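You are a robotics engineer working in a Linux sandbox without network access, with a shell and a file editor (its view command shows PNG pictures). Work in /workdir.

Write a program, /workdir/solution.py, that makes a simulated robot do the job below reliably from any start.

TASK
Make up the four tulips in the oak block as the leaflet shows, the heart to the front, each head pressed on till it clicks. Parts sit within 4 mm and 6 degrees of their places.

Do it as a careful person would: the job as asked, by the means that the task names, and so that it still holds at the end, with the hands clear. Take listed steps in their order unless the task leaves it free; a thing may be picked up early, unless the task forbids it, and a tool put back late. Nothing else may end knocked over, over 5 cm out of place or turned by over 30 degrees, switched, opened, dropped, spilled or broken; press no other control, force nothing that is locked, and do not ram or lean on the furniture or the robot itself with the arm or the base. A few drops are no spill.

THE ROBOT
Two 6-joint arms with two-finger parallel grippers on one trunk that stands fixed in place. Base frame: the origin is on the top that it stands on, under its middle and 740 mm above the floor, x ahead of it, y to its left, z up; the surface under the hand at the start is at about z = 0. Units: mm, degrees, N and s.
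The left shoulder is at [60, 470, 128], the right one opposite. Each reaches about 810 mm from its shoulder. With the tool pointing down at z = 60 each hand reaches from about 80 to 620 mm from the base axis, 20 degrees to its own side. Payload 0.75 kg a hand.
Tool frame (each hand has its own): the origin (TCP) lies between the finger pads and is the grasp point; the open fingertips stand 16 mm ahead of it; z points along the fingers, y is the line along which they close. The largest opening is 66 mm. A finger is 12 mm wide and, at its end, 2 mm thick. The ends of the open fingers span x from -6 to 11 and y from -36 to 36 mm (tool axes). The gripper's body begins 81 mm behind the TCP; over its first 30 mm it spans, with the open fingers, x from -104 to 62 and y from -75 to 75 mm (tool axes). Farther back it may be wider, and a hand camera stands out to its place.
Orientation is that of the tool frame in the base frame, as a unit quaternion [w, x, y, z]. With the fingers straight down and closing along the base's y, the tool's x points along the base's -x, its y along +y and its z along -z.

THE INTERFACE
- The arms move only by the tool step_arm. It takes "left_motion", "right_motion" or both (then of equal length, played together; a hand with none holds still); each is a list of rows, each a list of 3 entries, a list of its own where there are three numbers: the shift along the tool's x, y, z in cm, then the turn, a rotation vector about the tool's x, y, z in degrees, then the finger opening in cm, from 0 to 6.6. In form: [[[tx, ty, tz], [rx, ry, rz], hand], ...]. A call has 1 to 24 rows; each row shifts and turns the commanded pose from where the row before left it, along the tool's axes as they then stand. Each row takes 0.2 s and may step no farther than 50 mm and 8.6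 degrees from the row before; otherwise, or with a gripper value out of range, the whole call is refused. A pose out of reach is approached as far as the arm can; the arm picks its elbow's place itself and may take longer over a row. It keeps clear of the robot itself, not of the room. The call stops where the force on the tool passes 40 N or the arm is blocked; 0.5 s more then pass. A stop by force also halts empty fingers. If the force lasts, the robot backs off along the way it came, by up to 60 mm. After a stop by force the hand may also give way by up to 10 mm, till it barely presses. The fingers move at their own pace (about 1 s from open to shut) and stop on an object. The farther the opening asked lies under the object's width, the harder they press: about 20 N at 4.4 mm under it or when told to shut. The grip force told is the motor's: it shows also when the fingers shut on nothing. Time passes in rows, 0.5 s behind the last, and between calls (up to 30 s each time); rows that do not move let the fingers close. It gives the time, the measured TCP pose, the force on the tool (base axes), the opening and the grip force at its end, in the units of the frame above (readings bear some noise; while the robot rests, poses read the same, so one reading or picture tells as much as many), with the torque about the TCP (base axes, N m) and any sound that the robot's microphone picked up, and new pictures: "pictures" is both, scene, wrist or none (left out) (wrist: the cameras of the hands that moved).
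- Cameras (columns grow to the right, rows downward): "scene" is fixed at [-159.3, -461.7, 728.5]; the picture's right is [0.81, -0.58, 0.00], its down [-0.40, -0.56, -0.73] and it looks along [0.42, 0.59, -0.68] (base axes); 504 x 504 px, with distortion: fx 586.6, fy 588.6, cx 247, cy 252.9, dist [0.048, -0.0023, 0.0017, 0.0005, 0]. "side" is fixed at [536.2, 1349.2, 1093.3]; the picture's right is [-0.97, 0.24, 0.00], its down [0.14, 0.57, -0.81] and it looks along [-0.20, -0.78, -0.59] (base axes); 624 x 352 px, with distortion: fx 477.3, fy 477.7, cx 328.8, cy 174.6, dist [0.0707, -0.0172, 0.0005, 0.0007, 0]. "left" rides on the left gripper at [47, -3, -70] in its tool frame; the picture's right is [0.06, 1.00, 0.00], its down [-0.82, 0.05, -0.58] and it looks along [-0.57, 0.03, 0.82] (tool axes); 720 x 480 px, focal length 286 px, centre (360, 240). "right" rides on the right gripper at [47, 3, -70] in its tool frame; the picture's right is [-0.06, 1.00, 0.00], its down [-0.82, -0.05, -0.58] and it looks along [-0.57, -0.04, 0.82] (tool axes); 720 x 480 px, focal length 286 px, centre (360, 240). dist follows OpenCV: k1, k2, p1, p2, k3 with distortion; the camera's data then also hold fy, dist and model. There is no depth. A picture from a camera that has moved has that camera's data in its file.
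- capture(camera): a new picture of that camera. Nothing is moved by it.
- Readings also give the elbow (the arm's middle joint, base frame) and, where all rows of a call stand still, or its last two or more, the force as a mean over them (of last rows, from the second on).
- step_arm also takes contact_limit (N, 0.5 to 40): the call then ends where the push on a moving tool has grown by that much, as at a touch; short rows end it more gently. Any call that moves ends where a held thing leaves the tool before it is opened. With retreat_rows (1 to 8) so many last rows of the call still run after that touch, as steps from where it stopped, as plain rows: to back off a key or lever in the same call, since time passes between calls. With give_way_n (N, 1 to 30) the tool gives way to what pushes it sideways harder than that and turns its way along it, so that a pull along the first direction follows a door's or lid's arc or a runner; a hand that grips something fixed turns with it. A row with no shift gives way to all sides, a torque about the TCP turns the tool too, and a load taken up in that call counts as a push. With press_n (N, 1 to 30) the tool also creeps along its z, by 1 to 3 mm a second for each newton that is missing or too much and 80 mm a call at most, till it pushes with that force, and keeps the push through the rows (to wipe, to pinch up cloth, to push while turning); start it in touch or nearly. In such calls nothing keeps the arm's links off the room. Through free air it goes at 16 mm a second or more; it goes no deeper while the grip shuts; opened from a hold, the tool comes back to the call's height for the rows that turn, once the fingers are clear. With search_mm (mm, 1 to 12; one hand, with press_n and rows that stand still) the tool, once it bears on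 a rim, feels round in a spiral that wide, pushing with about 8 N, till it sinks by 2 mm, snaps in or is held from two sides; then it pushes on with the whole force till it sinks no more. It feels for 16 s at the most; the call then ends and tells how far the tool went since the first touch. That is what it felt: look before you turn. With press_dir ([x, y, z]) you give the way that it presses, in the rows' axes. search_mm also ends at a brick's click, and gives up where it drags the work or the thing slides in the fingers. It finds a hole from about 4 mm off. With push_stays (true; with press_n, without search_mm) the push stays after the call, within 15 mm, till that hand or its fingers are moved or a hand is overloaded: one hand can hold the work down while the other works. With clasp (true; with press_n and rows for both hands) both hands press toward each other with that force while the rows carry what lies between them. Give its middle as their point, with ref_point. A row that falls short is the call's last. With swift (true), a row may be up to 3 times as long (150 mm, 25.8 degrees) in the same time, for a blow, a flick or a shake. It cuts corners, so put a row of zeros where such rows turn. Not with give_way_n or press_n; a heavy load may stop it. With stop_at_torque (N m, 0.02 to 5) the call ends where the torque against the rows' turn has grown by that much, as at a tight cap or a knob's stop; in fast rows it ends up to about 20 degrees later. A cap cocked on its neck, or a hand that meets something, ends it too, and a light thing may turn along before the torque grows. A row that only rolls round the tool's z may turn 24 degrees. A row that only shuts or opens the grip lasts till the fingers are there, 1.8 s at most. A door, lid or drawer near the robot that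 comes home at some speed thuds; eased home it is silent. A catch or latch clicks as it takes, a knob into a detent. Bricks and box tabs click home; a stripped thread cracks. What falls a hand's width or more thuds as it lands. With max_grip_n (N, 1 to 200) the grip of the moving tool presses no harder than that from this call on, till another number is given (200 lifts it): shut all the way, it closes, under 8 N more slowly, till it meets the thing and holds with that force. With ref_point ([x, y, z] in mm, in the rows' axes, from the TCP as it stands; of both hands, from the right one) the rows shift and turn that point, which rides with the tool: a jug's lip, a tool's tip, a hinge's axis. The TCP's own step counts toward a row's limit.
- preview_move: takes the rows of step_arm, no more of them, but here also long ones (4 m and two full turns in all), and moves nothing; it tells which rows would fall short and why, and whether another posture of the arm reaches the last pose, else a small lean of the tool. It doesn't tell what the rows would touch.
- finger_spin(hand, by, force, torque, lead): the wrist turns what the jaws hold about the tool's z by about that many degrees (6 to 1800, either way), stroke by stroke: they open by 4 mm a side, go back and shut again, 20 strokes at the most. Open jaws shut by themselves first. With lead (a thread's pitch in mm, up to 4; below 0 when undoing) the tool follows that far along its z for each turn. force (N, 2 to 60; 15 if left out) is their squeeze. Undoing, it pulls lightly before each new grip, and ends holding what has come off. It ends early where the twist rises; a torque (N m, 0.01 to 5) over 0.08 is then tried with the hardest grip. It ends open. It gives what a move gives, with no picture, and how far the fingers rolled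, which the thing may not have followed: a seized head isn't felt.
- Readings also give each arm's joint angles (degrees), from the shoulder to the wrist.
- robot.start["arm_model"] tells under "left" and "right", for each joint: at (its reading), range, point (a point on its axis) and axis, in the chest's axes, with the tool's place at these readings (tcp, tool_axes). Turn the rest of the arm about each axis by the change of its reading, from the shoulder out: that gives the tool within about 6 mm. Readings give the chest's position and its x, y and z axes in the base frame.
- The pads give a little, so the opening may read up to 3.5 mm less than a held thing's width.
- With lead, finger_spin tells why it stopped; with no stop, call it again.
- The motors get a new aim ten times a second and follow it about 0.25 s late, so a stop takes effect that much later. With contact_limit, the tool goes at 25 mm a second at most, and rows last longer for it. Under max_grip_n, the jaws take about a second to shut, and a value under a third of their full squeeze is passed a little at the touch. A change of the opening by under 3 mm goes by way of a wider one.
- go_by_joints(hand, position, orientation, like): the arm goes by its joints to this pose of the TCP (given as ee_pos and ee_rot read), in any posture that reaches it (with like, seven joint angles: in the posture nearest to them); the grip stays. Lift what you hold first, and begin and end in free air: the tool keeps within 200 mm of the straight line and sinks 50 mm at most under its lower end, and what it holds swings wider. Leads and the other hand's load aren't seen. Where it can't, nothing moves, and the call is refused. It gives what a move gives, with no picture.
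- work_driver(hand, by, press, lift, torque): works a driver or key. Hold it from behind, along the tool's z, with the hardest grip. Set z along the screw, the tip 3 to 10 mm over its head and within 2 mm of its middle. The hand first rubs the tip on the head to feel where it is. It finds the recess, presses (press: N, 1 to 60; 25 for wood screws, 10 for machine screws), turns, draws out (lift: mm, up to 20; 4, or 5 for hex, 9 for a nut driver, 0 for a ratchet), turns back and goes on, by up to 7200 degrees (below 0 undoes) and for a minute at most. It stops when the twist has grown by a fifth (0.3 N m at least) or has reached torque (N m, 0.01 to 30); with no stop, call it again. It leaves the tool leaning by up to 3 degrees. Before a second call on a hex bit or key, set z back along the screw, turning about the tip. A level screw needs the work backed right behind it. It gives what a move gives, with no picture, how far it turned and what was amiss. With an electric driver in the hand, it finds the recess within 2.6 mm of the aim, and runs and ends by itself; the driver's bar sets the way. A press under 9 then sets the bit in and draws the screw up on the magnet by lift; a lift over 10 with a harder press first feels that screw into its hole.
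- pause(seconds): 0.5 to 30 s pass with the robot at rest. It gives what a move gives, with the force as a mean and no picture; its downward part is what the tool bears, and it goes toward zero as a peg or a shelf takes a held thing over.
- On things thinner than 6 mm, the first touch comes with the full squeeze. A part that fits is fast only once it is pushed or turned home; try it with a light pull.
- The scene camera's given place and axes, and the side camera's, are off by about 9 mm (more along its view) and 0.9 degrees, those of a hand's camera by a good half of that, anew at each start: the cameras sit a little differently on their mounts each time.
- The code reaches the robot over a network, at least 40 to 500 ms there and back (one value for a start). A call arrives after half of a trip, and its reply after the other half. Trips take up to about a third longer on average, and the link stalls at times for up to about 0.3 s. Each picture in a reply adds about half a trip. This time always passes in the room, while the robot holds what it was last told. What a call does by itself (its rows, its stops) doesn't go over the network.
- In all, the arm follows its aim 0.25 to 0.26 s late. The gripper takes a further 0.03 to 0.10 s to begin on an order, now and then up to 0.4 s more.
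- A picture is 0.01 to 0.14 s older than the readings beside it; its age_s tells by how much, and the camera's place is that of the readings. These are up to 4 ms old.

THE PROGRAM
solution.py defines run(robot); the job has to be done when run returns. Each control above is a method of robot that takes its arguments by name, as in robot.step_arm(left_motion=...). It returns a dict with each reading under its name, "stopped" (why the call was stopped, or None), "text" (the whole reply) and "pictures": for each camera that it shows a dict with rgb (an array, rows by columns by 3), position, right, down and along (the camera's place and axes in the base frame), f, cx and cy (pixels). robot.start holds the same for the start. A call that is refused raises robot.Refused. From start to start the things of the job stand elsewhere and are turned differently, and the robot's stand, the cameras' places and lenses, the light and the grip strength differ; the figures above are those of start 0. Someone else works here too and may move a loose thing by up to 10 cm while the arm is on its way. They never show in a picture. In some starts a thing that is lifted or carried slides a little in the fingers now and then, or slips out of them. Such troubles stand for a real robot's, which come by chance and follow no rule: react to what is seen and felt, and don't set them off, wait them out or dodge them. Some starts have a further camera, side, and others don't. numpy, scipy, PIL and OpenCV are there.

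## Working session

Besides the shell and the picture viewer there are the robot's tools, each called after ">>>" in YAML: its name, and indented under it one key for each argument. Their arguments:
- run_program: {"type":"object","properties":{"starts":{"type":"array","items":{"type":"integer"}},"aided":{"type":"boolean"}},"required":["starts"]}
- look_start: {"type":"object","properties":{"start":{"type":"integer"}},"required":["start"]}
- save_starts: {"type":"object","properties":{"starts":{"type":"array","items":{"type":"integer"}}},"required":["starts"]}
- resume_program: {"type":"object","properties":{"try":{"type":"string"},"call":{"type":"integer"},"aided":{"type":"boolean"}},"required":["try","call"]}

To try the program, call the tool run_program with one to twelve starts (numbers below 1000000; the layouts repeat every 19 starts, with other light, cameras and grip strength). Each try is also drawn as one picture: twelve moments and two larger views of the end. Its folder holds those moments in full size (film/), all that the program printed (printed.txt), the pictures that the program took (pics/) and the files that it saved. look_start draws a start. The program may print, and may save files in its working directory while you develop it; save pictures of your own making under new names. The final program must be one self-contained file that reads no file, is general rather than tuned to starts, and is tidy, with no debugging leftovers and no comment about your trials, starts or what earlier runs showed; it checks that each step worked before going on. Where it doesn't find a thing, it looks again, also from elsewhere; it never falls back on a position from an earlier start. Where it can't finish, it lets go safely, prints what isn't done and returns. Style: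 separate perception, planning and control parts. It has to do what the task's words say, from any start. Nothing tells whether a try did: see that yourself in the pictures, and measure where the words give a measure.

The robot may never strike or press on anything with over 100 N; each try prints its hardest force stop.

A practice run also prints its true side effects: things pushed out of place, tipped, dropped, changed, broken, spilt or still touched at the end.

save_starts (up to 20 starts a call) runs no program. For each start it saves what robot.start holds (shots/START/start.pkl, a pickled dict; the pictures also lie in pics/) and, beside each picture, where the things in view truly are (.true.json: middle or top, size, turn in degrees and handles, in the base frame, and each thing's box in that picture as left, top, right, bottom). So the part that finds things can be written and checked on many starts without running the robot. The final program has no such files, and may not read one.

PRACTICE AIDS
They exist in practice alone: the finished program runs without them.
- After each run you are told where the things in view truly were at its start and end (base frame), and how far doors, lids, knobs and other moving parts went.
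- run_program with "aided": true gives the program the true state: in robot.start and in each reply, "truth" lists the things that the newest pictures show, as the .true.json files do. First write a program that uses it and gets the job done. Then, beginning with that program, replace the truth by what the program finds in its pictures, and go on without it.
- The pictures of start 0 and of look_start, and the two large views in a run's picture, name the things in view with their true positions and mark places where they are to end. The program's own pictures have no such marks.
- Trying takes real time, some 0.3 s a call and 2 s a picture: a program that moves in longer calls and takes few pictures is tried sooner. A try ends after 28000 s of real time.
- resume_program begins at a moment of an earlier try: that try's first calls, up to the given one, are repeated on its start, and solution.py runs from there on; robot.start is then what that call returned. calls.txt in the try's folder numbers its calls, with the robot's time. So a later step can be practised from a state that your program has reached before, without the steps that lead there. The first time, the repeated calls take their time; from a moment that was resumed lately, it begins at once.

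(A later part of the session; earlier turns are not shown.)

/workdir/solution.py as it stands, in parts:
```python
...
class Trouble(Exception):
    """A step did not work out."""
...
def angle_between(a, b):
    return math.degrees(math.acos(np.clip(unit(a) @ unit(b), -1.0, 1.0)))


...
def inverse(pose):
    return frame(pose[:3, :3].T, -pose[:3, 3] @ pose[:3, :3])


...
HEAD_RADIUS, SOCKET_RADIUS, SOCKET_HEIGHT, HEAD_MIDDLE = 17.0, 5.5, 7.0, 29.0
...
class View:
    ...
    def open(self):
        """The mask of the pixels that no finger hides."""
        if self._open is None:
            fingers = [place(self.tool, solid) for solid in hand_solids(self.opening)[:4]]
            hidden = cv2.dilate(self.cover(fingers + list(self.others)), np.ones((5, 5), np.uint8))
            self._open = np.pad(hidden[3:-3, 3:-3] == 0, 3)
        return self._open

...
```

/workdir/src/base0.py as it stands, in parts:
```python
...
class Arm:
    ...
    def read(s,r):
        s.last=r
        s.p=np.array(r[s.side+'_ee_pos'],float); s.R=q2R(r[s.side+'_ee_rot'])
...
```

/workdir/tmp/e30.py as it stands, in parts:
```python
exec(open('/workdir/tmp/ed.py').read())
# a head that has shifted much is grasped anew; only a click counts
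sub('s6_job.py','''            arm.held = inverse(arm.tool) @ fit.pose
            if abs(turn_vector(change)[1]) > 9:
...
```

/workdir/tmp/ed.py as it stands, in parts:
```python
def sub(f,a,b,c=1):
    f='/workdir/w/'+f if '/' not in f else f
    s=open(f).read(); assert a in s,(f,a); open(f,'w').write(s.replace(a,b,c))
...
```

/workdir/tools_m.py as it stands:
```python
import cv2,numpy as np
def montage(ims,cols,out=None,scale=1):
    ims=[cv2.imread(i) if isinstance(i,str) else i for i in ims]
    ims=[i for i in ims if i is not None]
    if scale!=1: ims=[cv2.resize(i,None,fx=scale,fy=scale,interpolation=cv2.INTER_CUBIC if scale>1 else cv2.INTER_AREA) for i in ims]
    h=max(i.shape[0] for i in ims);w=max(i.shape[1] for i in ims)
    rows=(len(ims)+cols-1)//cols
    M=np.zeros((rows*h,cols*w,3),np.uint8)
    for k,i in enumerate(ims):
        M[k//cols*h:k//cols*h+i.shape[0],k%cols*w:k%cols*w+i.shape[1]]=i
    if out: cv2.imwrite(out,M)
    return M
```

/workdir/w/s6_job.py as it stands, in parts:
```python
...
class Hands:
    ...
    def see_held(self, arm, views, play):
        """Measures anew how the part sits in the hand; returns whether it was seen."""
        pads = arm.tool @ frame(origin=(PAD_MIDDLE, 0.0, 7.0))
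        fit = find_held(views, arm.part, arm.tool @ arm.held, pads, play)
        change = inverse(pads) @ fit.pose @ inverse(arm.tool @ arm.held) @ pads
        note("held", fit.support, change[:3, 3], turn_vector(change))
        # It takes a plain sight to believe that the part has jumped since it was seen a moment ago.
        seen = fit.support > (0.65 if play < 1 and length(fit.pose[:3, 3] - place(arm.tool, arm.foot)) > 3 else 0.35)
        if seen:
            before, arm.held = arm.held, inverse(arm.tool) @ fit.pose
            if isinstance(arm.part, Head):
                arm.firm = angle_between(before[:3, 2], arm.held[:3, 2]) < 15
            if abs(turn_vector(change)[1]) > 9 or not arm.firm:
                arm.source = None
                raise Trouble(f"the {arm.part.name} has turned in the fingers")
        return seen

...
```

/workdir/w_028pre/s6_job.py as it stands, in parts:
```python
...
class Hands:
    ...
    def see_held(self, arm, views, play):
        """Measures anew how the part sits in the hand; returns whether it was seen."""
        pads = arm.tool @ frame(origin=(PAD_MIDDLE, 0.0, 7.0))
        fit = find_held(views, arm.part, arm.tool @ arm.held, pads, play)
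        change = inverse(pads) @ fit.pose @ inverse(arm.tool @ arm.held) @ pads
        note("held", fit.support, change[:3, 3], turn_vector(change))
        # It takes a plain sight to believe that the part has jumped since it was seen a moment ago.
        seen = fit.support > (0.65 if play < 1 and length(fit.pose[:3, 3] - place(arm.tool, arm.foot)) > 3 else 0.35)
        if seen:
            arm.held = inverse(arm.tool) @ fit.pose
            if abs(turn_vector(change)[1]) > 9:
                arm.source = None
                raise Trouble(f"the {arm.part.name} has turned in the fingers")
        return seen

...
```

```bash
cd /workdir; grep -a -E " block | stroke|SETBACK|oak" runs/029_start58/notes.txt | cut -c1-150 | tail -14; python3 - <<'EOF'
exec(open('/workdir/tmp/ed.py').read())
sub('s6_job.py','''            before, arm.held = arm.held, inverse(arm.tool) @ fit.pose
            if isinstance(arm.part, Head):
                arm.firm = angle_between(before[:3, 2], arm.held[:3, 2]) < 15
''','''            arm.held = inverse(arm.tool) @ fit.pose
            if isinstance(arm.part, Head):
                # A head that lies askew between the pads, or has them near one of its ends, would not bear pressing.
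                arm.firm = abs(arm.held[1, 2]) < 0.25 and abs((inverse(fit.pose) @ pads)[2, 3] - HEAD_MIDDLE) < 13.0
''')
sub('s6_job.py','''                raise Trouble(f"the {arm.part.name} has turned in the fingers")''','''                raise Trouble(f"the {arm.part.name} has shifted in the fingers")''')
EOF
python3 final.py && python3 -c "import solution" && cp -r w w_030 && cp solution.py tmp/solution_030.py; grep -n "def see_held" -A18 solution.py
python3 tmp/end.py <<'EOF'
57: oak block middle [327.0, 43.0, 22.0], turned -92.0 degrees; short stem middle [330.0, 124.0, 93.0], turned 177.0 degrees; tulip leaf middle [335.0, -47.0, 84.0], turned -128.0 degrees; longest stem middle [329.0, 70.0, 118.0], turned -59.0 degrees; tulip leaf middle [313.0, 10.0, 85.0], turned 119.0 degrees; long stem middle [326.0, 16.0, 105.0], turned -156.0 degrees; tulip leaf middle [317.0, 77.0, 85.0], turned 57.0 degrees; shortest stem middle [324.0, -38.0, 80.0], turned -91.0 degrees; tulip leaf middle [342.0, 131.0, 85.0], turned -55.0 degrees; pink tulip head middle [329.0, 123.0, 195.0], turned 176.0 degrees; white tulip head middle [329.0, 70.0, 245.0], turned -64.0 degrees; yellow tulip head middle [325.0, 16.0, 220.0], turned -23.0 degrees; red tulip head middle [324.0, -39.0, 170.0], turned 49.0 degrees
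61: oak block middle [350.0, 18.0, 22.0], turned -89.0 degrees; short stem middle [348.0, 98.0, 93.0], turned -46.0 degrees; tulip leaf middle [338.0, 51.0, 85.0], turned 63.0 degrees; longest stem middle [350.0, 43.0, 118.0], turned -35.0 degrees; tulip leaf middle [339.0, -15.0, 85.0], turned 120.0 degrees; long stem middle [351.0, -8.0, 105.0], turned -83.0 degrees; tulip leaf middle [360.0, 106.0, 85.0], turned -54.0 degrees; shortest stem middle [351.0, -63.0, 80.0], turned -99.0 degrees; tulip leaf middle [362.0, -71.0, 85.0], turned -124.0 degrees; pink tulip head middle [348.0, 98.0, 195.0], turned -180.0 degrees; white tulip head middle [349.0, 42.0, 245.0], turned -49.0 degrees; yellow tulip head middle [352.0, -8.0, 220.0], turned 129.0 degrees; red tulip head middle [350.0, -62.0, 170.0], turned 105.0 degrees
62: oak block middle [350.0, 0.0, 22.0], turned -91.0 degrees; short stem middle [350.0, 81.0, 93.0], turned -32.0 degrees; tulip leaf middle [339.0, -33.0, 85.0], turned 119.0 degrees; longest stem middle [351.0, 26.0, 118.0], turned -97.0 degrees; tulip leaf middle [362.0, 88.0, 85.0], turned -54.0 degrees; long stem middle [351.0, -27.0, 105.0], turned -84.0 degrees; tulip leaf middle [361.0, -90.0, 84.0], turned -128.0 degrees; shortest stem middle [350.0, -81.0, 80.0], turned -82.0 degrees; tulip leaf middle [339.0, 34.0, 85.0], turned 60.0 degrees; pink tulip head middle [349.0, 80.0, 195.0], turned 173.0 degrees; white tulip head middle [350.0, 26.0, 246.0], turned -174.0 degrees; yellow tulip head middle [352.0, -27.0, 221.0], turned 23.0 degrees; red tulip head middle [351.0, -82.0, 170.0], turned 143.0 degrees
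63: oak block middle [383.0, 1.0, 22.0], turned -89.0 degrees; short stem middle [380.0, 82.0, 93.0], turned -93.0 degrees; tulip leaf middle [396.0, -89.0, 84.0], turned -126.0 degrees; longest stem middle [383.0, 27.0, 118.0], turned -118.0 degrees; tulip leaf middle [371.0, 34.0, 85.0], turned 62.0 degrees; long stem middle [385.0, -26.0, 105.0], turned -81.0 degrees; tulip leaf middle [372.0, -33.0, 85.0], turned 122.0 degrees; shortest stem middle [385.0, -81.0, 80.0], turned -91.0 degrees; tulip leaf middle [392.0, 89.0, 85.0], turned -56.0 degrees; pink tulip head middle [379.0, 81.0, 195.0], turned 65.0 degrees; white tulip head middle [383.0, 26.0, 245.0], turned -85.0 degrees; yellow tulip head middle [385.0, -27.0, 220.0], turned -67.0 degrees; red tulip head middle [387.0, -82.0, 170.0], turned -85.0 degrees
66: oak block middle [310.0, 31.0, 22.0], turned -90.0 degrees; short stem middle [310.0, 112.0, 93.0], turned 164.0 degrees; tulip leaf middle [321.0, -59.0, 85.0], turned -125.0 degrees; longest stem middle [310.0, 57.0, 118.0], turned -67.0 degrees; tulip leaf middle [321.0, 121.0, 84.0], turned -53.0 degrees; long stem middle [310.0, 4.0, 105.0], turned -46.0 degrees; tulip leaf middle [298.0, -2.0, 85.0], turned 120.0 degrees; shortest stem middle [310.0, -50.0, 80.0], turned -102.0 degrees; tulip leaf middle [298.0, 65.0, 85.0], turned 61.0 degrees; pink tulip head middle [311.0, 113.0, 195.0], turned 77.0 degrees; white tulip head middle [310.0, 57.0, 245.0], turned 38.0 degrees; yellow tulip head middle [310.0, 4.0, 220.0], turned 131.0 degrees; red tulip head middle [310.0, -50.0, 170.0], turned -68.0 degrees
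69: oak block middle [323.0, 5.0, 22.0], turned -91.0 degrees; short stem middle [324.0, 87.0, 93.0], turned -34.0 degrees; tulip leaf middle [310.0, -28.0, 85.0], turned 119.0 degrees; longest stem middle [323.0, 32.0, 118.0], turned -113.0 degrees; tulip leaf middle [331.0, -84.0, 85.0], turned -125.0 degrees; long stem middle [322.0, -22.0, 105.0], turned -82.0 degrees; tulip leaf middle [312.0, 39.0, 85.0], turned 60.0 degrees; shortest stem middle [320.0, -76.0, 80.0], turned -87.0 degrees; tulip leaf middle [337.0, 94.0, 85.0], turned -57.0 degrees; pink tulip head middle [325.0, 88.0, 195.0], turned 49.0 degrees; white tulip head middle [323.0, 32.0, 245.0], turned -71.0 degrees; yellow tulip head middle [322.0, -23.0, 220.0], turned -151.0 degrees; red tulip head middle [320.0, -75.0, 170.0], turned 147.0 degrees
EOF
```

```text
82 t281 block T[336.3   2.9   0. ] z[0. 0. 1.] x[-1.   -0.09  0.  ] 84.64
82 t281 truth 82 oak block [325.00, 7.00, 22.00] yaw -174.00 tilt 0 [0.00, 44.00]
82 t281 stroke 0 12 T[348.3  14.9   0. ] z[0. 0. 1.] x[ 0. -1.  0.]
91 t343 SETBACK turn_block [] the block has been moved
98 t366 block T[354.5  69.8   0. ] z[0. 0. 1.] x[-0.99 -0.11  0.  ] 83.84
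98 t366 truth 98 oak block [342.00, 74.00, 22.00] yaw -173.00 tilt 0 [0.00, 44.00]
98 t366 stroke 0 12 T[354.5   9.8   0. ] z[0. 0. 1.] x[ 0. -1.  0.]
135 t460 block T[350.4   8.1   0. ] z[0. 0. 1.] x[-0.08 -1.    0.  ] 4.31
135 t460 truth 135 oak block [338.00, 13.00, 22.00] yaw -94.00 tilt 0 [0.00, 44.00]
135 t460 stroke 0 2 T[350.4   8.1   0. ] z[0. 0. 1.] x[ 0. -1.  0.]
158 t527 block T[351.7   8.9   0. ] z[0. 0. 1.] x[-0.04 -1.    0.  ] 2.17
158 t527 truth 158 oak block [339.00, 14.00, 22.00] yaw -92.00 tilt 0 [0.00, 44.00]
undefined set()
unused set()
unread attributes set()
3179 lines; longest 151
2656:    def see_held(self, arm, views, play):
2657-        """Measures anew how the part sits in the hand; returns whether it was seen."""
2658-        pads = arm.tool @ frame(origin=(PAD_MIDDLE, 0.0, 7.0))
2659-        fit = find_held(views, arm.part, arm.tool @ arm.held, pads, play)
2660-        change = inverse(pads) @ fit.pose @ inverse(arm.tool @ arm.held) @ pads
2661-        # It takes a plain sight to believe that the part has jumped since it was seen a moment ago.
2662-        seen = fit.support > (0.65 if play < 1 and length(fit.pose[:3, 3] - place(arm.tool, arm.foot)) > 3 else 0.35)
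2663-        if seen:
2664-            arm.held = inverse(arm.tool) @ fit.pose
2665-            if isinstance(arm.part, Head):
2666-                # A head that lies askew between the pads, or has them near one of its ends, would not bear pressing.
2667-                arm.firm = abs(arm.held[1, 2]) < 0.25 and abs((inverse(fit.pose) @ pads)[2, 3] - HEAD_MIDDLE) < 13.0
2668-            if abs(turn_vector(change)[1]) > 9 or not arm.firm:
2669-                arm.source = None
2670-                raise Trouble(f"the {arm.part.name} has shifted in the fingers")
2671-        return seen
2672-
2673-    def over(self, arm, seat, gap):
2674-        """The tool pose that has the held part in line with a seat, its foot so far above it."""
57 yaw -92 | pin: stem 0.5 head 1.3 leaf +2 deg z85 | whi: stem 1.2 head 1.1 leaf -1 deg z85 | yel: stem 0.1 head 1.1 leaf +1 deg z85 | red: stem 0.2 head 1.1 leaf -1 deg z84
61 yaw -89 | pin: stem 1.3 head 1.1 leaf +0 deg z85 | whi: stem 2.1 head 3.0 leaf +2 deg z85 | yel: stem 1.1 head 1.8 leaf -1 deg z85 | red: stem 0.4 head 1.7 leaf +0 deg z85
62 yaw -91 | pin: stem 1.5 head 2.6 leaf +2 deg z85 | whi: stem 1.2 head 1.5 leaf +1 deg z85 | yel: stem 1.5 head 2.7 leaf +0 deg z85 | red: stem 1.4 head 2.6 leaf -2 deg z84
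63 yaw -89 | pin: stem 1.7 head 2.8 leaf -2 deg z85 | whi: stem 1.2 head 2.1 leaf +1 deg z85 | yel: stem 1.5 head 1.8 leaf +1 deg z85 | red: stem 1.2 head 3.3 leaf -2 deg z84
66 yaw -90 | pin: stem 0.5 head 1.4 leaf +2 deg z84 | whi: stem 1.1 head 1.0 leaf +1 deg z85 | yel: stem 0.0 head 0.0 leaf +0 deg z85 | red: stem 0.0 head 0.0 leaf +0 deg z85
69 yaw -91 | pin: stem 1.2 head 2.1 leaf -1 deg z85 | whi: stem 0.7 head 0.5 leaf +1 deg z85 | yel: stem 0.5 head 1.1 leaf +0 deg z85 | red: stem 1.6 head 1.9 leaf +1 deg z85
```

>>> run_program:
  starts: [59,64,65,72]

```text
start 59: the program ran to its end; ended at 3211 s after 1040 calls; force stops 0; side effects: none; picture: runs/030_start59/film.png
truly, at the start (base frame, mm): oak block middle [358.0, 13.0, 22.0], turned -71.0 degrees; short stem middle [254.0, 223.0, 21.0], turned -109.0 degrees; tulip leaf middle [414.0, -188.0, 17.0], turned -96.0 degrees; longest stem middle [281.0, 298.0, 21.0], turned -109.0 degrees; tulip leaf middle [434.0, -245.0, 51.0], turned -91.0 degrees; long stem middle [294.0, 336.0, 21.0], turned -109.0 degrees; tulip leaf middle [500.0, -180.0, 51.0], turned -91.0 degrees; shortest stem middle [268.0, 260.0, 21.0], turned -109.0 degrees; tulip leaf middle [499.0, -246.0, 51.0], turned -91.0 degrees; pink tulip head middle [288.0, -243.0, 39.0], turned 89.0 degrees; white tulip head middle [355.0, -177.0, 39.0], turned 89.0 degrees; yellow tulip head middle [289.0, -177.0, 39.0], turned 89.0 degrees; red tulip head middle [354.0, -243.0, 39.0], turned 89.0 degrees; peg board middle [388.0, -211.0, 13.0], turned -91.0 degrees; leaflet middle [595.0, 119.0, 133.0], turned -89.0 degrees; stem rest middle [272.0, 281.0, 12.0], turned -109.0 degrees
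truly, at the end (base frame, mm): oak block middle [358.0, 4.0, 22.0], turned -92.0 degrees; short stem middle [360.0, 85.0, 93.0], turned -39.0 degrees; tulip leaf middle [372.0, 93.0, 85.0], turned -55.0 degrees; longest stem middle [359.0, 31.0, 118.0], turned -55.0 degrees; tulip leaf middle [367.0, -85.0, 85.0], turned -126.0 degrees; long stem middle [358.0, -22.0, 105.0], turned -116.0 degrees; tulip leaf middle [347.0, 39.0, 85.0], turned 58.0 degrees; shortest stem middle [356.0, -77.0, 80.0], turned -118.0 degrees; tulip leaf middle [346.0, -28.0, 85.0], turned 116.0 degrees; pink tulip head middle [360.0, 84.0, 196.0], turned 58.0 degrees; white tulip head middle [359.0, 30.0, 245.0], turned -48.0 degrees; yellow tulip head middle [360.0, -22.0, 221.0], turned 146.0 degrees; red tulip head middle [356.0, -78.0, 170.0], turned -106.0 degrees; folded pink t-shirt middle [315.0, -470.0, 30.0], turned -89.0 degrees; stem rest middle [271.0, 280.0, 12.0], turned -109.0 degrees; folded pink t-shirt middle [323.0, -467.0, 10.0], turned -91.0 degrees
Done at 280 s: looking over the table
Done at 401 s: turning the block
Done at 528 s: stem 1
Done at 613 s: stem 2
Done at 704 s: stem 3
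Done at 804 s: stem 4
Done at 1012 s: leaf 1
Done at 1385 s: leaf 2
Done at 1588 s: leaf 4
Done at 1920 s: leaf 3
Done at 2044 s: the pink head
Done at 2170 s: the white head
Done at 2271 s: the red head
Done at 2379 s: the yellow head
Done at 3206 s: setting the tulips right
The four tulips are made up.

start 64: the program ran to its end; ended at 4734 s after 1543 calls; force stops 0; side effects: none; picture: runs/030_start64/film.png
truly, at the start (base frame, mm): oak block middle [332.0, 139.0, 22.0], turned 1.0 degrees; short stem middle [326.0, 259.0, 21.0], turned -100.0 degrees; tulip leaf middle [480.0, -48.0, 51.0], turned -107.0 degrees; longest stem middle [339.0, 338.0, 21.0], turned -100.0 degrees; tulip leaf middle [462.0, -111.0, 51.0], turned -107.0 degrees; long stem middle [346.0, 377.0, 21.0], turned -100.0 degrees; tulip leaf middle [543.0, -66.0, 51.0], turned -107.0 degrees; shortest stem middle [333.0, 299.0, 21.0], turned -100.0 degrees; tulip leaf middle [525.0, -130.0, 51.0], turned -107.0 degrees; pink tulip head middle [322.0, -69.0, 39.0], turned 74.0 degrees; white tulip head middle [404.0, -25.0, 39.0], turned 74.0 degrees; yellow tulip head middle [342.0, 7.0, 39.0], turned -115.0 degrees; red tulip head middle [375.0, -102.0, 39.0], turned -103.0 degrees; stem rest middle [333.0, 320.0, 12.0], turned -100.0 degrees; peg board middle [427.0, -65.0, 13.0], turned -106.0 degrees; leaflet middle [603.0, 298.0, 133.0], turned -95.0 degrees
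truly, at the end (base frame, mm): oak block middle [249.0, 68.0, 22.0], turned -91.0 degrees; short stem middle [250.0, 150.0, 93.0], turned 163.0 degrees; tulip leaf middle [262.0, 158.0, 85.0], turned -54.0 degrees; longest stem middle [249.0, 96.0, 118.0], turned 97.0 degrees; tulip leaf middle [259.0, -22.0, 84.0], turned -125.0 degrees; long stem middle [250.0, 42.0, 105.0], turned -61.0 degrees; tulip leaf middle [237.0, 103.0, 84.0], turned 59.0 degrees; shortest stem middle [248.0, -13.0, 80.0], turned -72.0 degrees; tulip leaf middle [237.0, 36.0, 85.0], turned 119.0 degrees; pink tulip head middle [251.0, 150.0, 195.0], turned 70.0 degrees; white tulip head middle [248.0, 96.0, 245.0], turned 42.0 degrees; yellow tulip head middle [251.0, 43.0, 220.0], turned 178.0 degrees; red tulip head middle [250.0, -15.0, 170.0], turned -99.0 degrees; folded pink t-shirt middle [315.0, -320.0, 30.0], turned -89.0 degrees; folded pink t-shirt middle [323.0, -317.0, 10.0], turned -91.0 degrees; stem rest middle [332.0, 320.0, 12.0], turned -100.0 degrees
Done at 254 s: looking over the table
Done at 636 s: turning the block
Done at 721 s: stem 1
Done at 817 s: stem 2
Done at 917 s: stem 3
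Done at 1051 s: stem 4
Done at 1261 s: leaf 1
Done at 1597 s: leaf 2
Done at 1824 s: leaf 4
Setback at 2096 s with leaf 3: there is no room to turn the leaf 3
Setback at 2151 s with leaf 3: there is no room to turn the leaf 3
Setback at 2208 s with leaf 3: there is no room to turn the leaf 3
Setback at 2509 s with leaf 3: there is no room to turn the leaf 3
Done at 2798 s: leaf 3
Done at 2928 s: the pink head
Done at 3021 s: the white head
Done at 3142 s: the red head
Done at 3322 s: the yellow head
Done at 4729 s: setting the tulips right
The four tulips are made up.

start 65: the program ran to its end; ended at 3697 s after 1219 calls; force stops 0; side effects: none; picture: runs/030_start65/film.png
truly, at the start (base frame, mm): oak block middle [273.0, -43.0, 22.0], turned 13.0 degrees; short stem middle [248.0, 86.0, 21.0], turned -102.0 degrees; tulip leaf middle [408.0, -252.0, 51.0], turned -110.0 degrees; longest stem middle [265.0, 164.0, 21.0], turned -102.0 degrees; tulip leaf middle [377.0, -299.0, 20.0], turned 97.0 degrees; long stem middle [273.0, 203.0, 21.0], turned -102.0 degrees; tulip leaf middle [463.0, -279.0, 19.0], turned 15.0 degrees; shortest stem middle [256.0, 125.0, 21.0], turned -102.0 degrees; tulip leaf middle [442.0, -311.0, 18.0], turned 6.0 degrees; pink tulip head middle [249.0, -264.0, 39.0], turned 70.0 degrees; white tulip head middle [334.0, -224.0, 39.0], turned 70.0 degrees; yellow tulip head middle [272.0, -201.0, 39.0], turned 70.0 degrees; red tulip head middle [311.0, -286.0, 39.0], turned 70.0 degrees; stem rest middle [258.0, 146.0, 12.0], turned -102.0 degrees; folded pink t-shirt middle [315.0, -520.0, 30.0], turned -89.0 degrees; folded pink t-shirt middle [323.0, -517.0, 10.0], turned -91.0 degrees
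truly, at the end (base frame, mm): oak block middle [385.0, 1.0, 22.0], turned -89.0 degrees; short stem middle [383.0, 82.0, 93.0], turned 160.0 degrees; tulip leaf middle [397.0, -87.0, 85.0], turned -122.0 degrees; longest stem middle [384.0, 28.0, 118.0], turned -80.0 degrees; tulip leaf middle [372.0, 35.0, 85.0], turned 62.0 degrees; long stem middle [386.0, -25.0, 105.0], turned -80.0 degrees; tulip leaf middle [394.0, 90.0, 85.0], turned -53.0 degrees; shortest stem middle [386.0, -79.0, 80.0], turned -40.0 degrees; tulip leaf middle [374.0, -33.0, 85.0], turned 123.0 degrees; pink tulip head middle [382.0, 81.0, 195.0], turned -177.0 degrees; white tulip head middle [384.0, 28.0, 245.0], turned -17.0 degrees; yellow tulip head middle [388.0, -24.0, 220.0], turned 160.0 degrees; red tulip head middle [386.0, -78.0, 170.0], turned -97.0 degrees; folded pink t-shirt middle [315.0, -520.0, 30.0], turned -89.0 degrees; peg board middle [354.0, -266.0, 13.0], turned -110.0 degrees; folded pink t-shirt middle [323.0, -517.0, 10.0], turned -91.0 degrees
Done at 285 s: looking over the table
Done at 560 s: turning the block
Done at 659 s: stem 1
Done at 751 s: stem 2
Done at 849 s: stem 3
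Done at 957 s: stem 4
Done at 1182 s: leaf 1
Done at 1418 s: leaf 2
Done at 1615 s: leaf 4
Setback at 1649 s with leaf 3: stopped in row 9 (right hand): the held thing left the tool; the commanded pose is now the measured one
Done at 1936 s: leaf 3
Done at 2029 s: the pink head
Setback at 2131 s with the white head: the white head would not go on
Done at 2196 s: the white head
Done at 2288 s: the red head
Done at 2444 s: the yellow head
Done at 3692 s: setting the tulips right
The four tulips are made up.

start 72: the program ran to its end; ended at 3202 s after 1150 calls; force stops 0; side effects: none; picture: runs/030_start72/film.png
truly, at the start (base frame, mm): oak block middle [248.0, 70.0, 22.0], turned -50.0 degrees; short stem middle [306.0, 239.0, 21.0], turned -67.0 degrees; tulip leaf middle [253.0, -128.0, 51.0], turned -72.0 degrees; longest stem middle [275.0, 313.0, 21.0], turned -67.0 degrees; tulip leaf middle [274.0, -191.0, 51.0], turned -72.0 degrees; long stem middle [259.0, 349.0, 21.0], turned -67.0 degrees; tulip leaf middle [316.0, -108.0, 51.0], turned -72.0 degrees; shortest stem middle [290.0, 276.0, 21.0], turned -67.0 degrees; tulip leaf middle [363.0, -155.0, 9.0], turned -137.0 degrees; pink tulip head middle [136.0, -235.0, 39.0], turned 108.0 degrees; white tulip head middle [178.0, -152.0, 39.0], turned 108.0 degrees; yellow tulip head middle [115.0, -173.0, 39.0], turned 108.0 degrees; red tulip head middle [195.0, -225.0, 39.0], turned -162.0 degrees; peg board middle [219.0, -173.0, 13.0], turned -72.0 degrees; leaflet middle [564.0, 88.0, 133.0], turned -88.0 degrees; stem rest middle [279.0, 294.0, 12.0], turned -67.0 degrees
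truly, at the end (base frame, mm): oak block middle [372.0, 47.0, 22.0], turned -90.0 degrees; short stem middle [373.0, 128.0, 93.0], turned -30.0 degrees; tulip leaf middle [360.0, 14.0, 85.0], turned 119.0 degrees; longest stem middle [372.0, 74.0, 118.0], turned -85.0 degrees; tulip leaf middle [384.0, 136.0, 84.0], turned -53.0 degrees; long stem middle [372.0, 20.0, 105.0], turned -83.0 degrees; tulip leaf middle [361.0, 81.0, 85.0], turned 59.0 degrees; shortest stem middle [372.0, -34.0, 80.0], turned -73.0 degrees; tulip leaf middle [383.0, -43.0, 84.0], turned -126.0 degrees; pink tulip head middle [374.0, 128.0, 195.0], turned 166.0 degrees; white tulip head middle [372.0, 74.0, 245.0], turned -124.0 degrees; yellow tulip head middle [374.0, 21.0, 220.0], turned -18.0 degrees; red tulip head middle [373.0, -36.0, 170.0], turned 86.0 degrees; folded pink t-shirt middle [265.0, -470.0, 30.0], turned -89.0 degrees; stem rest middle [280.0, 294.0, 12.0], turned -67.0 degrees; folded pink t-shirt middle [273.0, -467.0, 10.0], turned -91.0 degrees
Done at 258 s: looking over the table
Done at 475 s: turning the block
Done at 602 s: stem 1
Done at 683 s: stem 2
Done at 787 s: stem 3
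Done at 869 s: stem 4
Setback at 944 s with leaf 1: there is no room to grasp the leaf 1
Done at 1206 s: leaf 1
Done at 1440 s: leaf 2
Done at 1673 s: leaf 4
Done at 1856 s: leaf 3
Done at 1972 s: the pink head
Setback at 2028 s with the white head: the right arm can't reach a pose
Setback at 2050 s with the white head: there is no room to fit the white head
Done at 2202 s: the white head
Done at 2279 s: the red head
Done at 2372 s: the yellow head
Done at 3198 s: setting the tulips right
The four tulips are made up.
```

```bash
cd /workdir; python3 tmp/end.py <<'EOF'
59: oak block middle [358.0, 4.0, 22.0], turned -92.0 degrees; short stem middle [360.0, 85.0, 93.0], turned -39.0 degrees; tulip leaf middle [372.0, 93.0, 85.0], turned -55.0 degrees; longest stem middle [359.0, 31.0, 118.0], turned -55.0 degrees; tulip leaf middle [367.0, -85.0, 85.0], turned -126.0 degrees; long stem middle [358.0, -22.0, 105.0], turned -116.0 degrees; tulip leaf middle [347.0, 39.0, 85.0], turned 58.0 degrees; shortest stem middle [356.0, -77.0, 80.0], turned -118.0 degrees; tulip leaf middle [346.0, -28.0, 85.0], turned 116.0 degrees; pink tulip head middle [360.0, 84.0, 196.0], turned 58.0 degrees; white tulip head middle [359.0, 30.0, 245.0], turned -48.0 degrees; yellow tulip head middle [360.0, -22.0, 221.0], turned 146.0 degrees; red tulip head middle [356.0, -78.0, 170.0], turned -106.0 degrees
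64: oak block middle [249.0, 68.0, 22.0], turned -91.0 degrees; short stem middle [250.0, 150.0, 93.0], turned 163.0 degrees; tulip leaf middle [262.0, 158.0, 85.0], turned -54.0 degrees; longest stem middle [249.0, 96.0, 118.0], turned 97.0 degrees; tulip leaf middle [259.0, -22.0, 84.0], turned -125.0 degrees; long stem middle [250.0, 42.0, 105.0], turned -61.0 degrees; tulip leaf middle [237.0, 103.0, 84.0], turned 59.0 degrees; shortest stem middle [248.0, -13.0, 80.0], turned -72.0 degrees; tulip leaf middle [237.0, 36.0, 85.0], turned 119.0 degrees; pink tulip head middle [251.0, 150.0, 195.0], turned 70.0 degrees; white tulip head middle [248.0, 96.0, 245.0], turned 42.0 degrees; yellow tulip head middle [251.0, 43.0, 220.0], turned 178.0 degrees; red tulip head middle [250.0, -15.0, 170.0], turned -99.0 degrees
65: oak block middle [385.0, 1.0, 22.0], turned -89.0 degrees; short stem middle [383.0, 82.0, 93.0], turned 160.0 degrees; tulip leaf middle [397.0, -87.0, 85.0], turned -122.0 degrees; longest stem middle [384.0, 28.0, 118.0], turned -80.0 degrees; tulip leaf middle [372.0, 35.0, 85.0], turned 62.0 degrees; long stem middle [386.0, -25.0, 105.0], turned -80.0 degrees; tulip leaf middle [394.0, 90.0, 85.0], turned -53.0 degrees; shortest stem middle [386.0, -79.0, 80.0], turned -40.0 degrees; tulip leaf middle [374.0, -33.0, 85.0], turned 123.0 degrees; pink tulip head middle [382.0, 81.0, 195.0], turned -177.0 degrees; white tulip head middle [384.0, 28.0, 245.0], turned -17.0 degrees; yellow tulip head middle [388.0, -24.0, 220.0], turned 160.0 degrees; red tulip head middle [386.0, -78.0, 170.0], turned -97.0 degrees
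72: oak block middle [372.0, 47.0, 22.0], turned -90.0 degrees; short stem middle [373.0, 128.0, 93.0], turned -30.0 degrees; tulip leaf middle [360.0, 14.0, 85.0], turned 119.0 degrees; longest stem middle [372.0, 74.0, 118.0], turned -85.0 degrees; tulip leaf middle [384.0, 136.0, 84.0], turned -53.0 degrees; long stem middle [372.0, 20.0, 105.0], turned -83.0 degrees; tulip leaf middle [361.0, 81.0, 85.0], turned 59.0 degrees; shortest stem middle [372.0, -34.0, 80.0], turned -73.0 degrees; tulip leaf middle [383.0, -43.0, 84.0], turned -126.0 degrees; pink tulip head middle [374.0, 128.0, 195.0], turned 166.0 degrees; white tulip head middle [372.0, 74.0, 245.0], turned -124.0 degrees; yellow tulip head middle [374.0, 21.0, 220.0], turned -18.0 degrees; red tulip head middle [373.0, -36.0, 170.0], turned 86.0 degrees
EOF
cmp solution.py runs/030_start72/solution.py && echo same; grep -n -i -E "debug|truth|pickle|\bopen\(|start [0-9]|trial" solution.py; python3 - <<'EOF'
import cv2,sys
sys.path.insert(0,'/workdir')
from tools_m import montage
montage([cv2.imread(f'runs/030_start{s}/film.png')[600:] for s in (59,64,65,72)],1,'tmp/ends.png')
EOF
```

```text
59 yaw -92 | pin: stem 1.0 head 1.6 leaf +2 deg z85 | whi: stem 0.5 head 1.0 leaf +0 deg z85 | yel: stem 1.4 head 3.3 leaf -2 deg z85 | red: stem 0.8 head 1.3 leaf +1 deg z85
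64 yaw -91 | pin: stem 1.2 head 1.2 leaf +2 deg z85 | whi: stem 1.2 head 1.8 leaf +0 deg z84 | yel: stem 1.8 head 3.2 leaf +0 deg z85 | red: stem 0.4 head 3.1 leaf +1 deg z84
65 yaw -89 | pin: stem 0.8 head 1.9 leaf +1 deg z85 | whi: stem 0.7 head 0.5 leaf +1 deg z85 | yel: stem 1.1 head 3.2 leaf +2 deg z85 | red: stem 1.1 head 2.0 leaf +2 deg z85
72 yaw -90 | pin: stem 1.1 head 2.0 leaf +2 deg z84 | whi: stem 0.5 head 0.0 leaf -1 deg z85 | yel: stem 0.0 head 2.2 leaf -1 deg z85 | red: stem 0.0 head 2.2 leaf -1 deg z84
same
444:    def open(self):
```

View /workdir/tmp/ends.png

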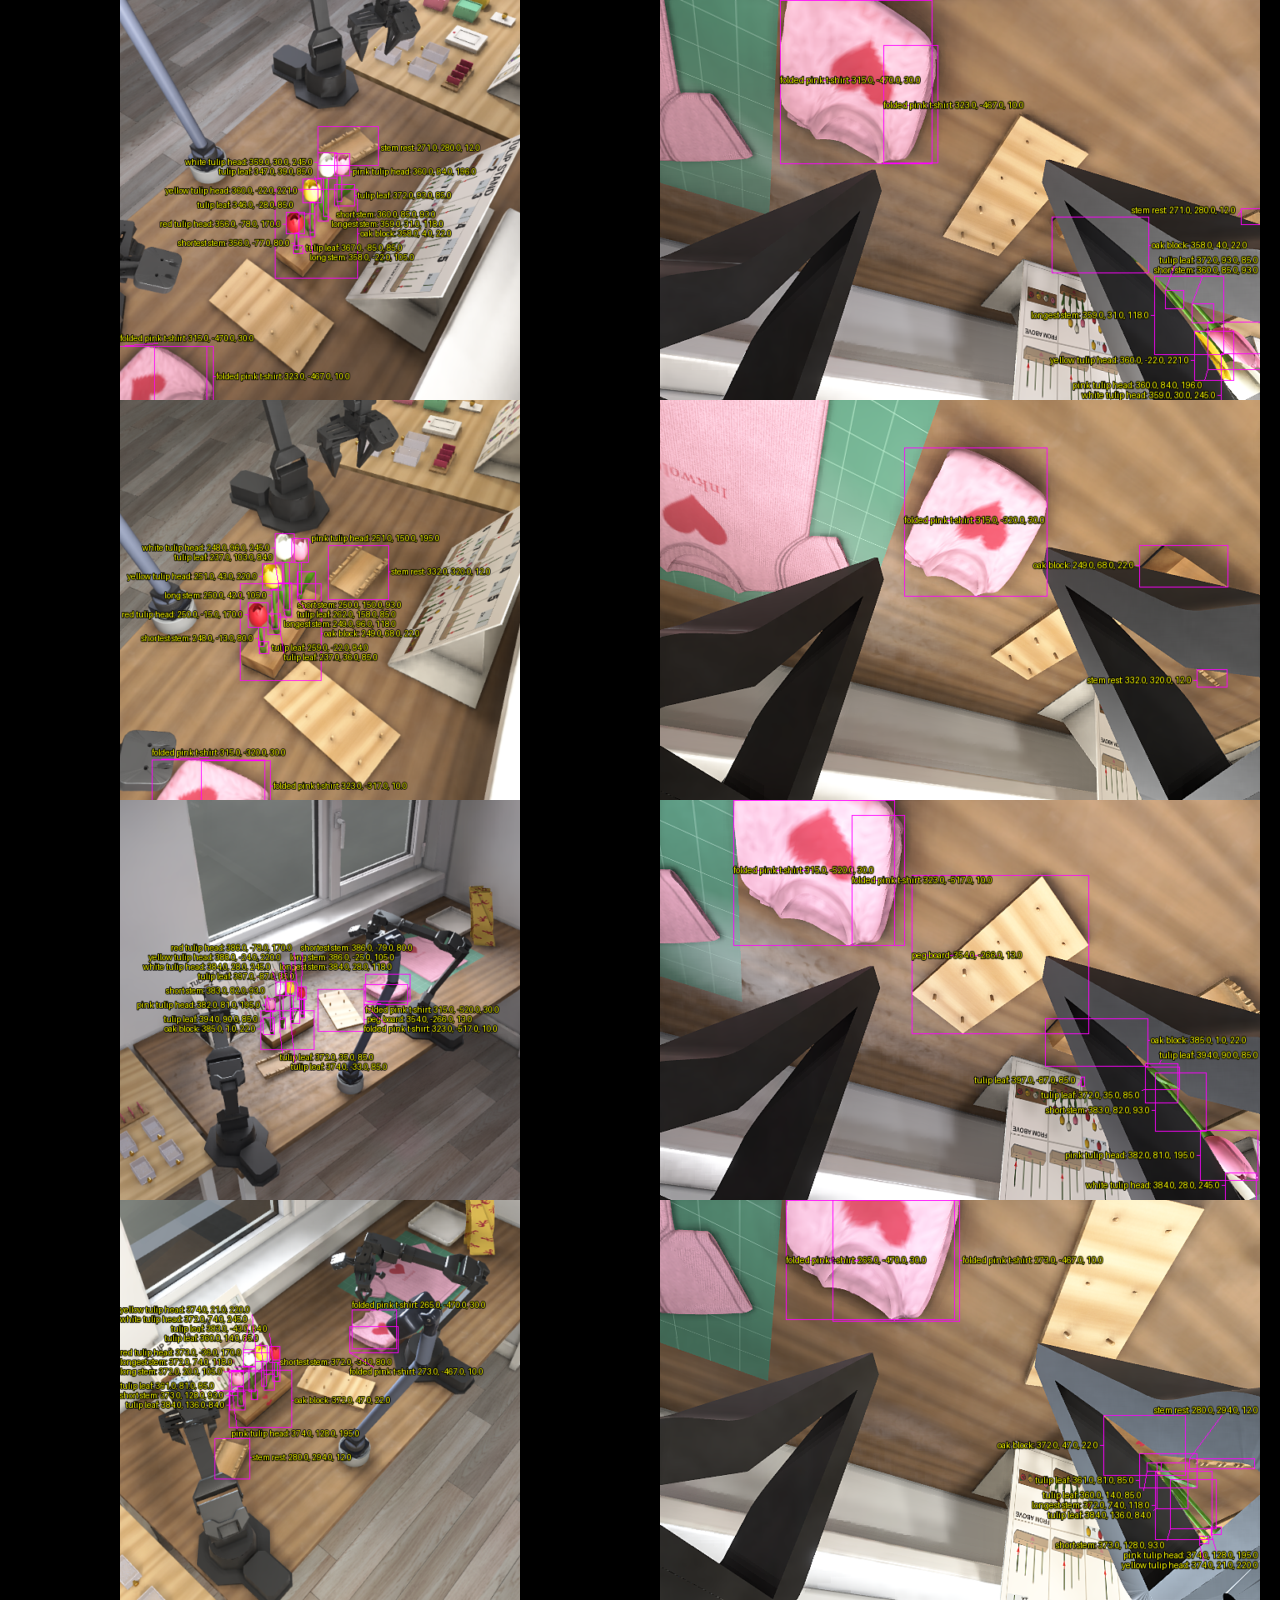

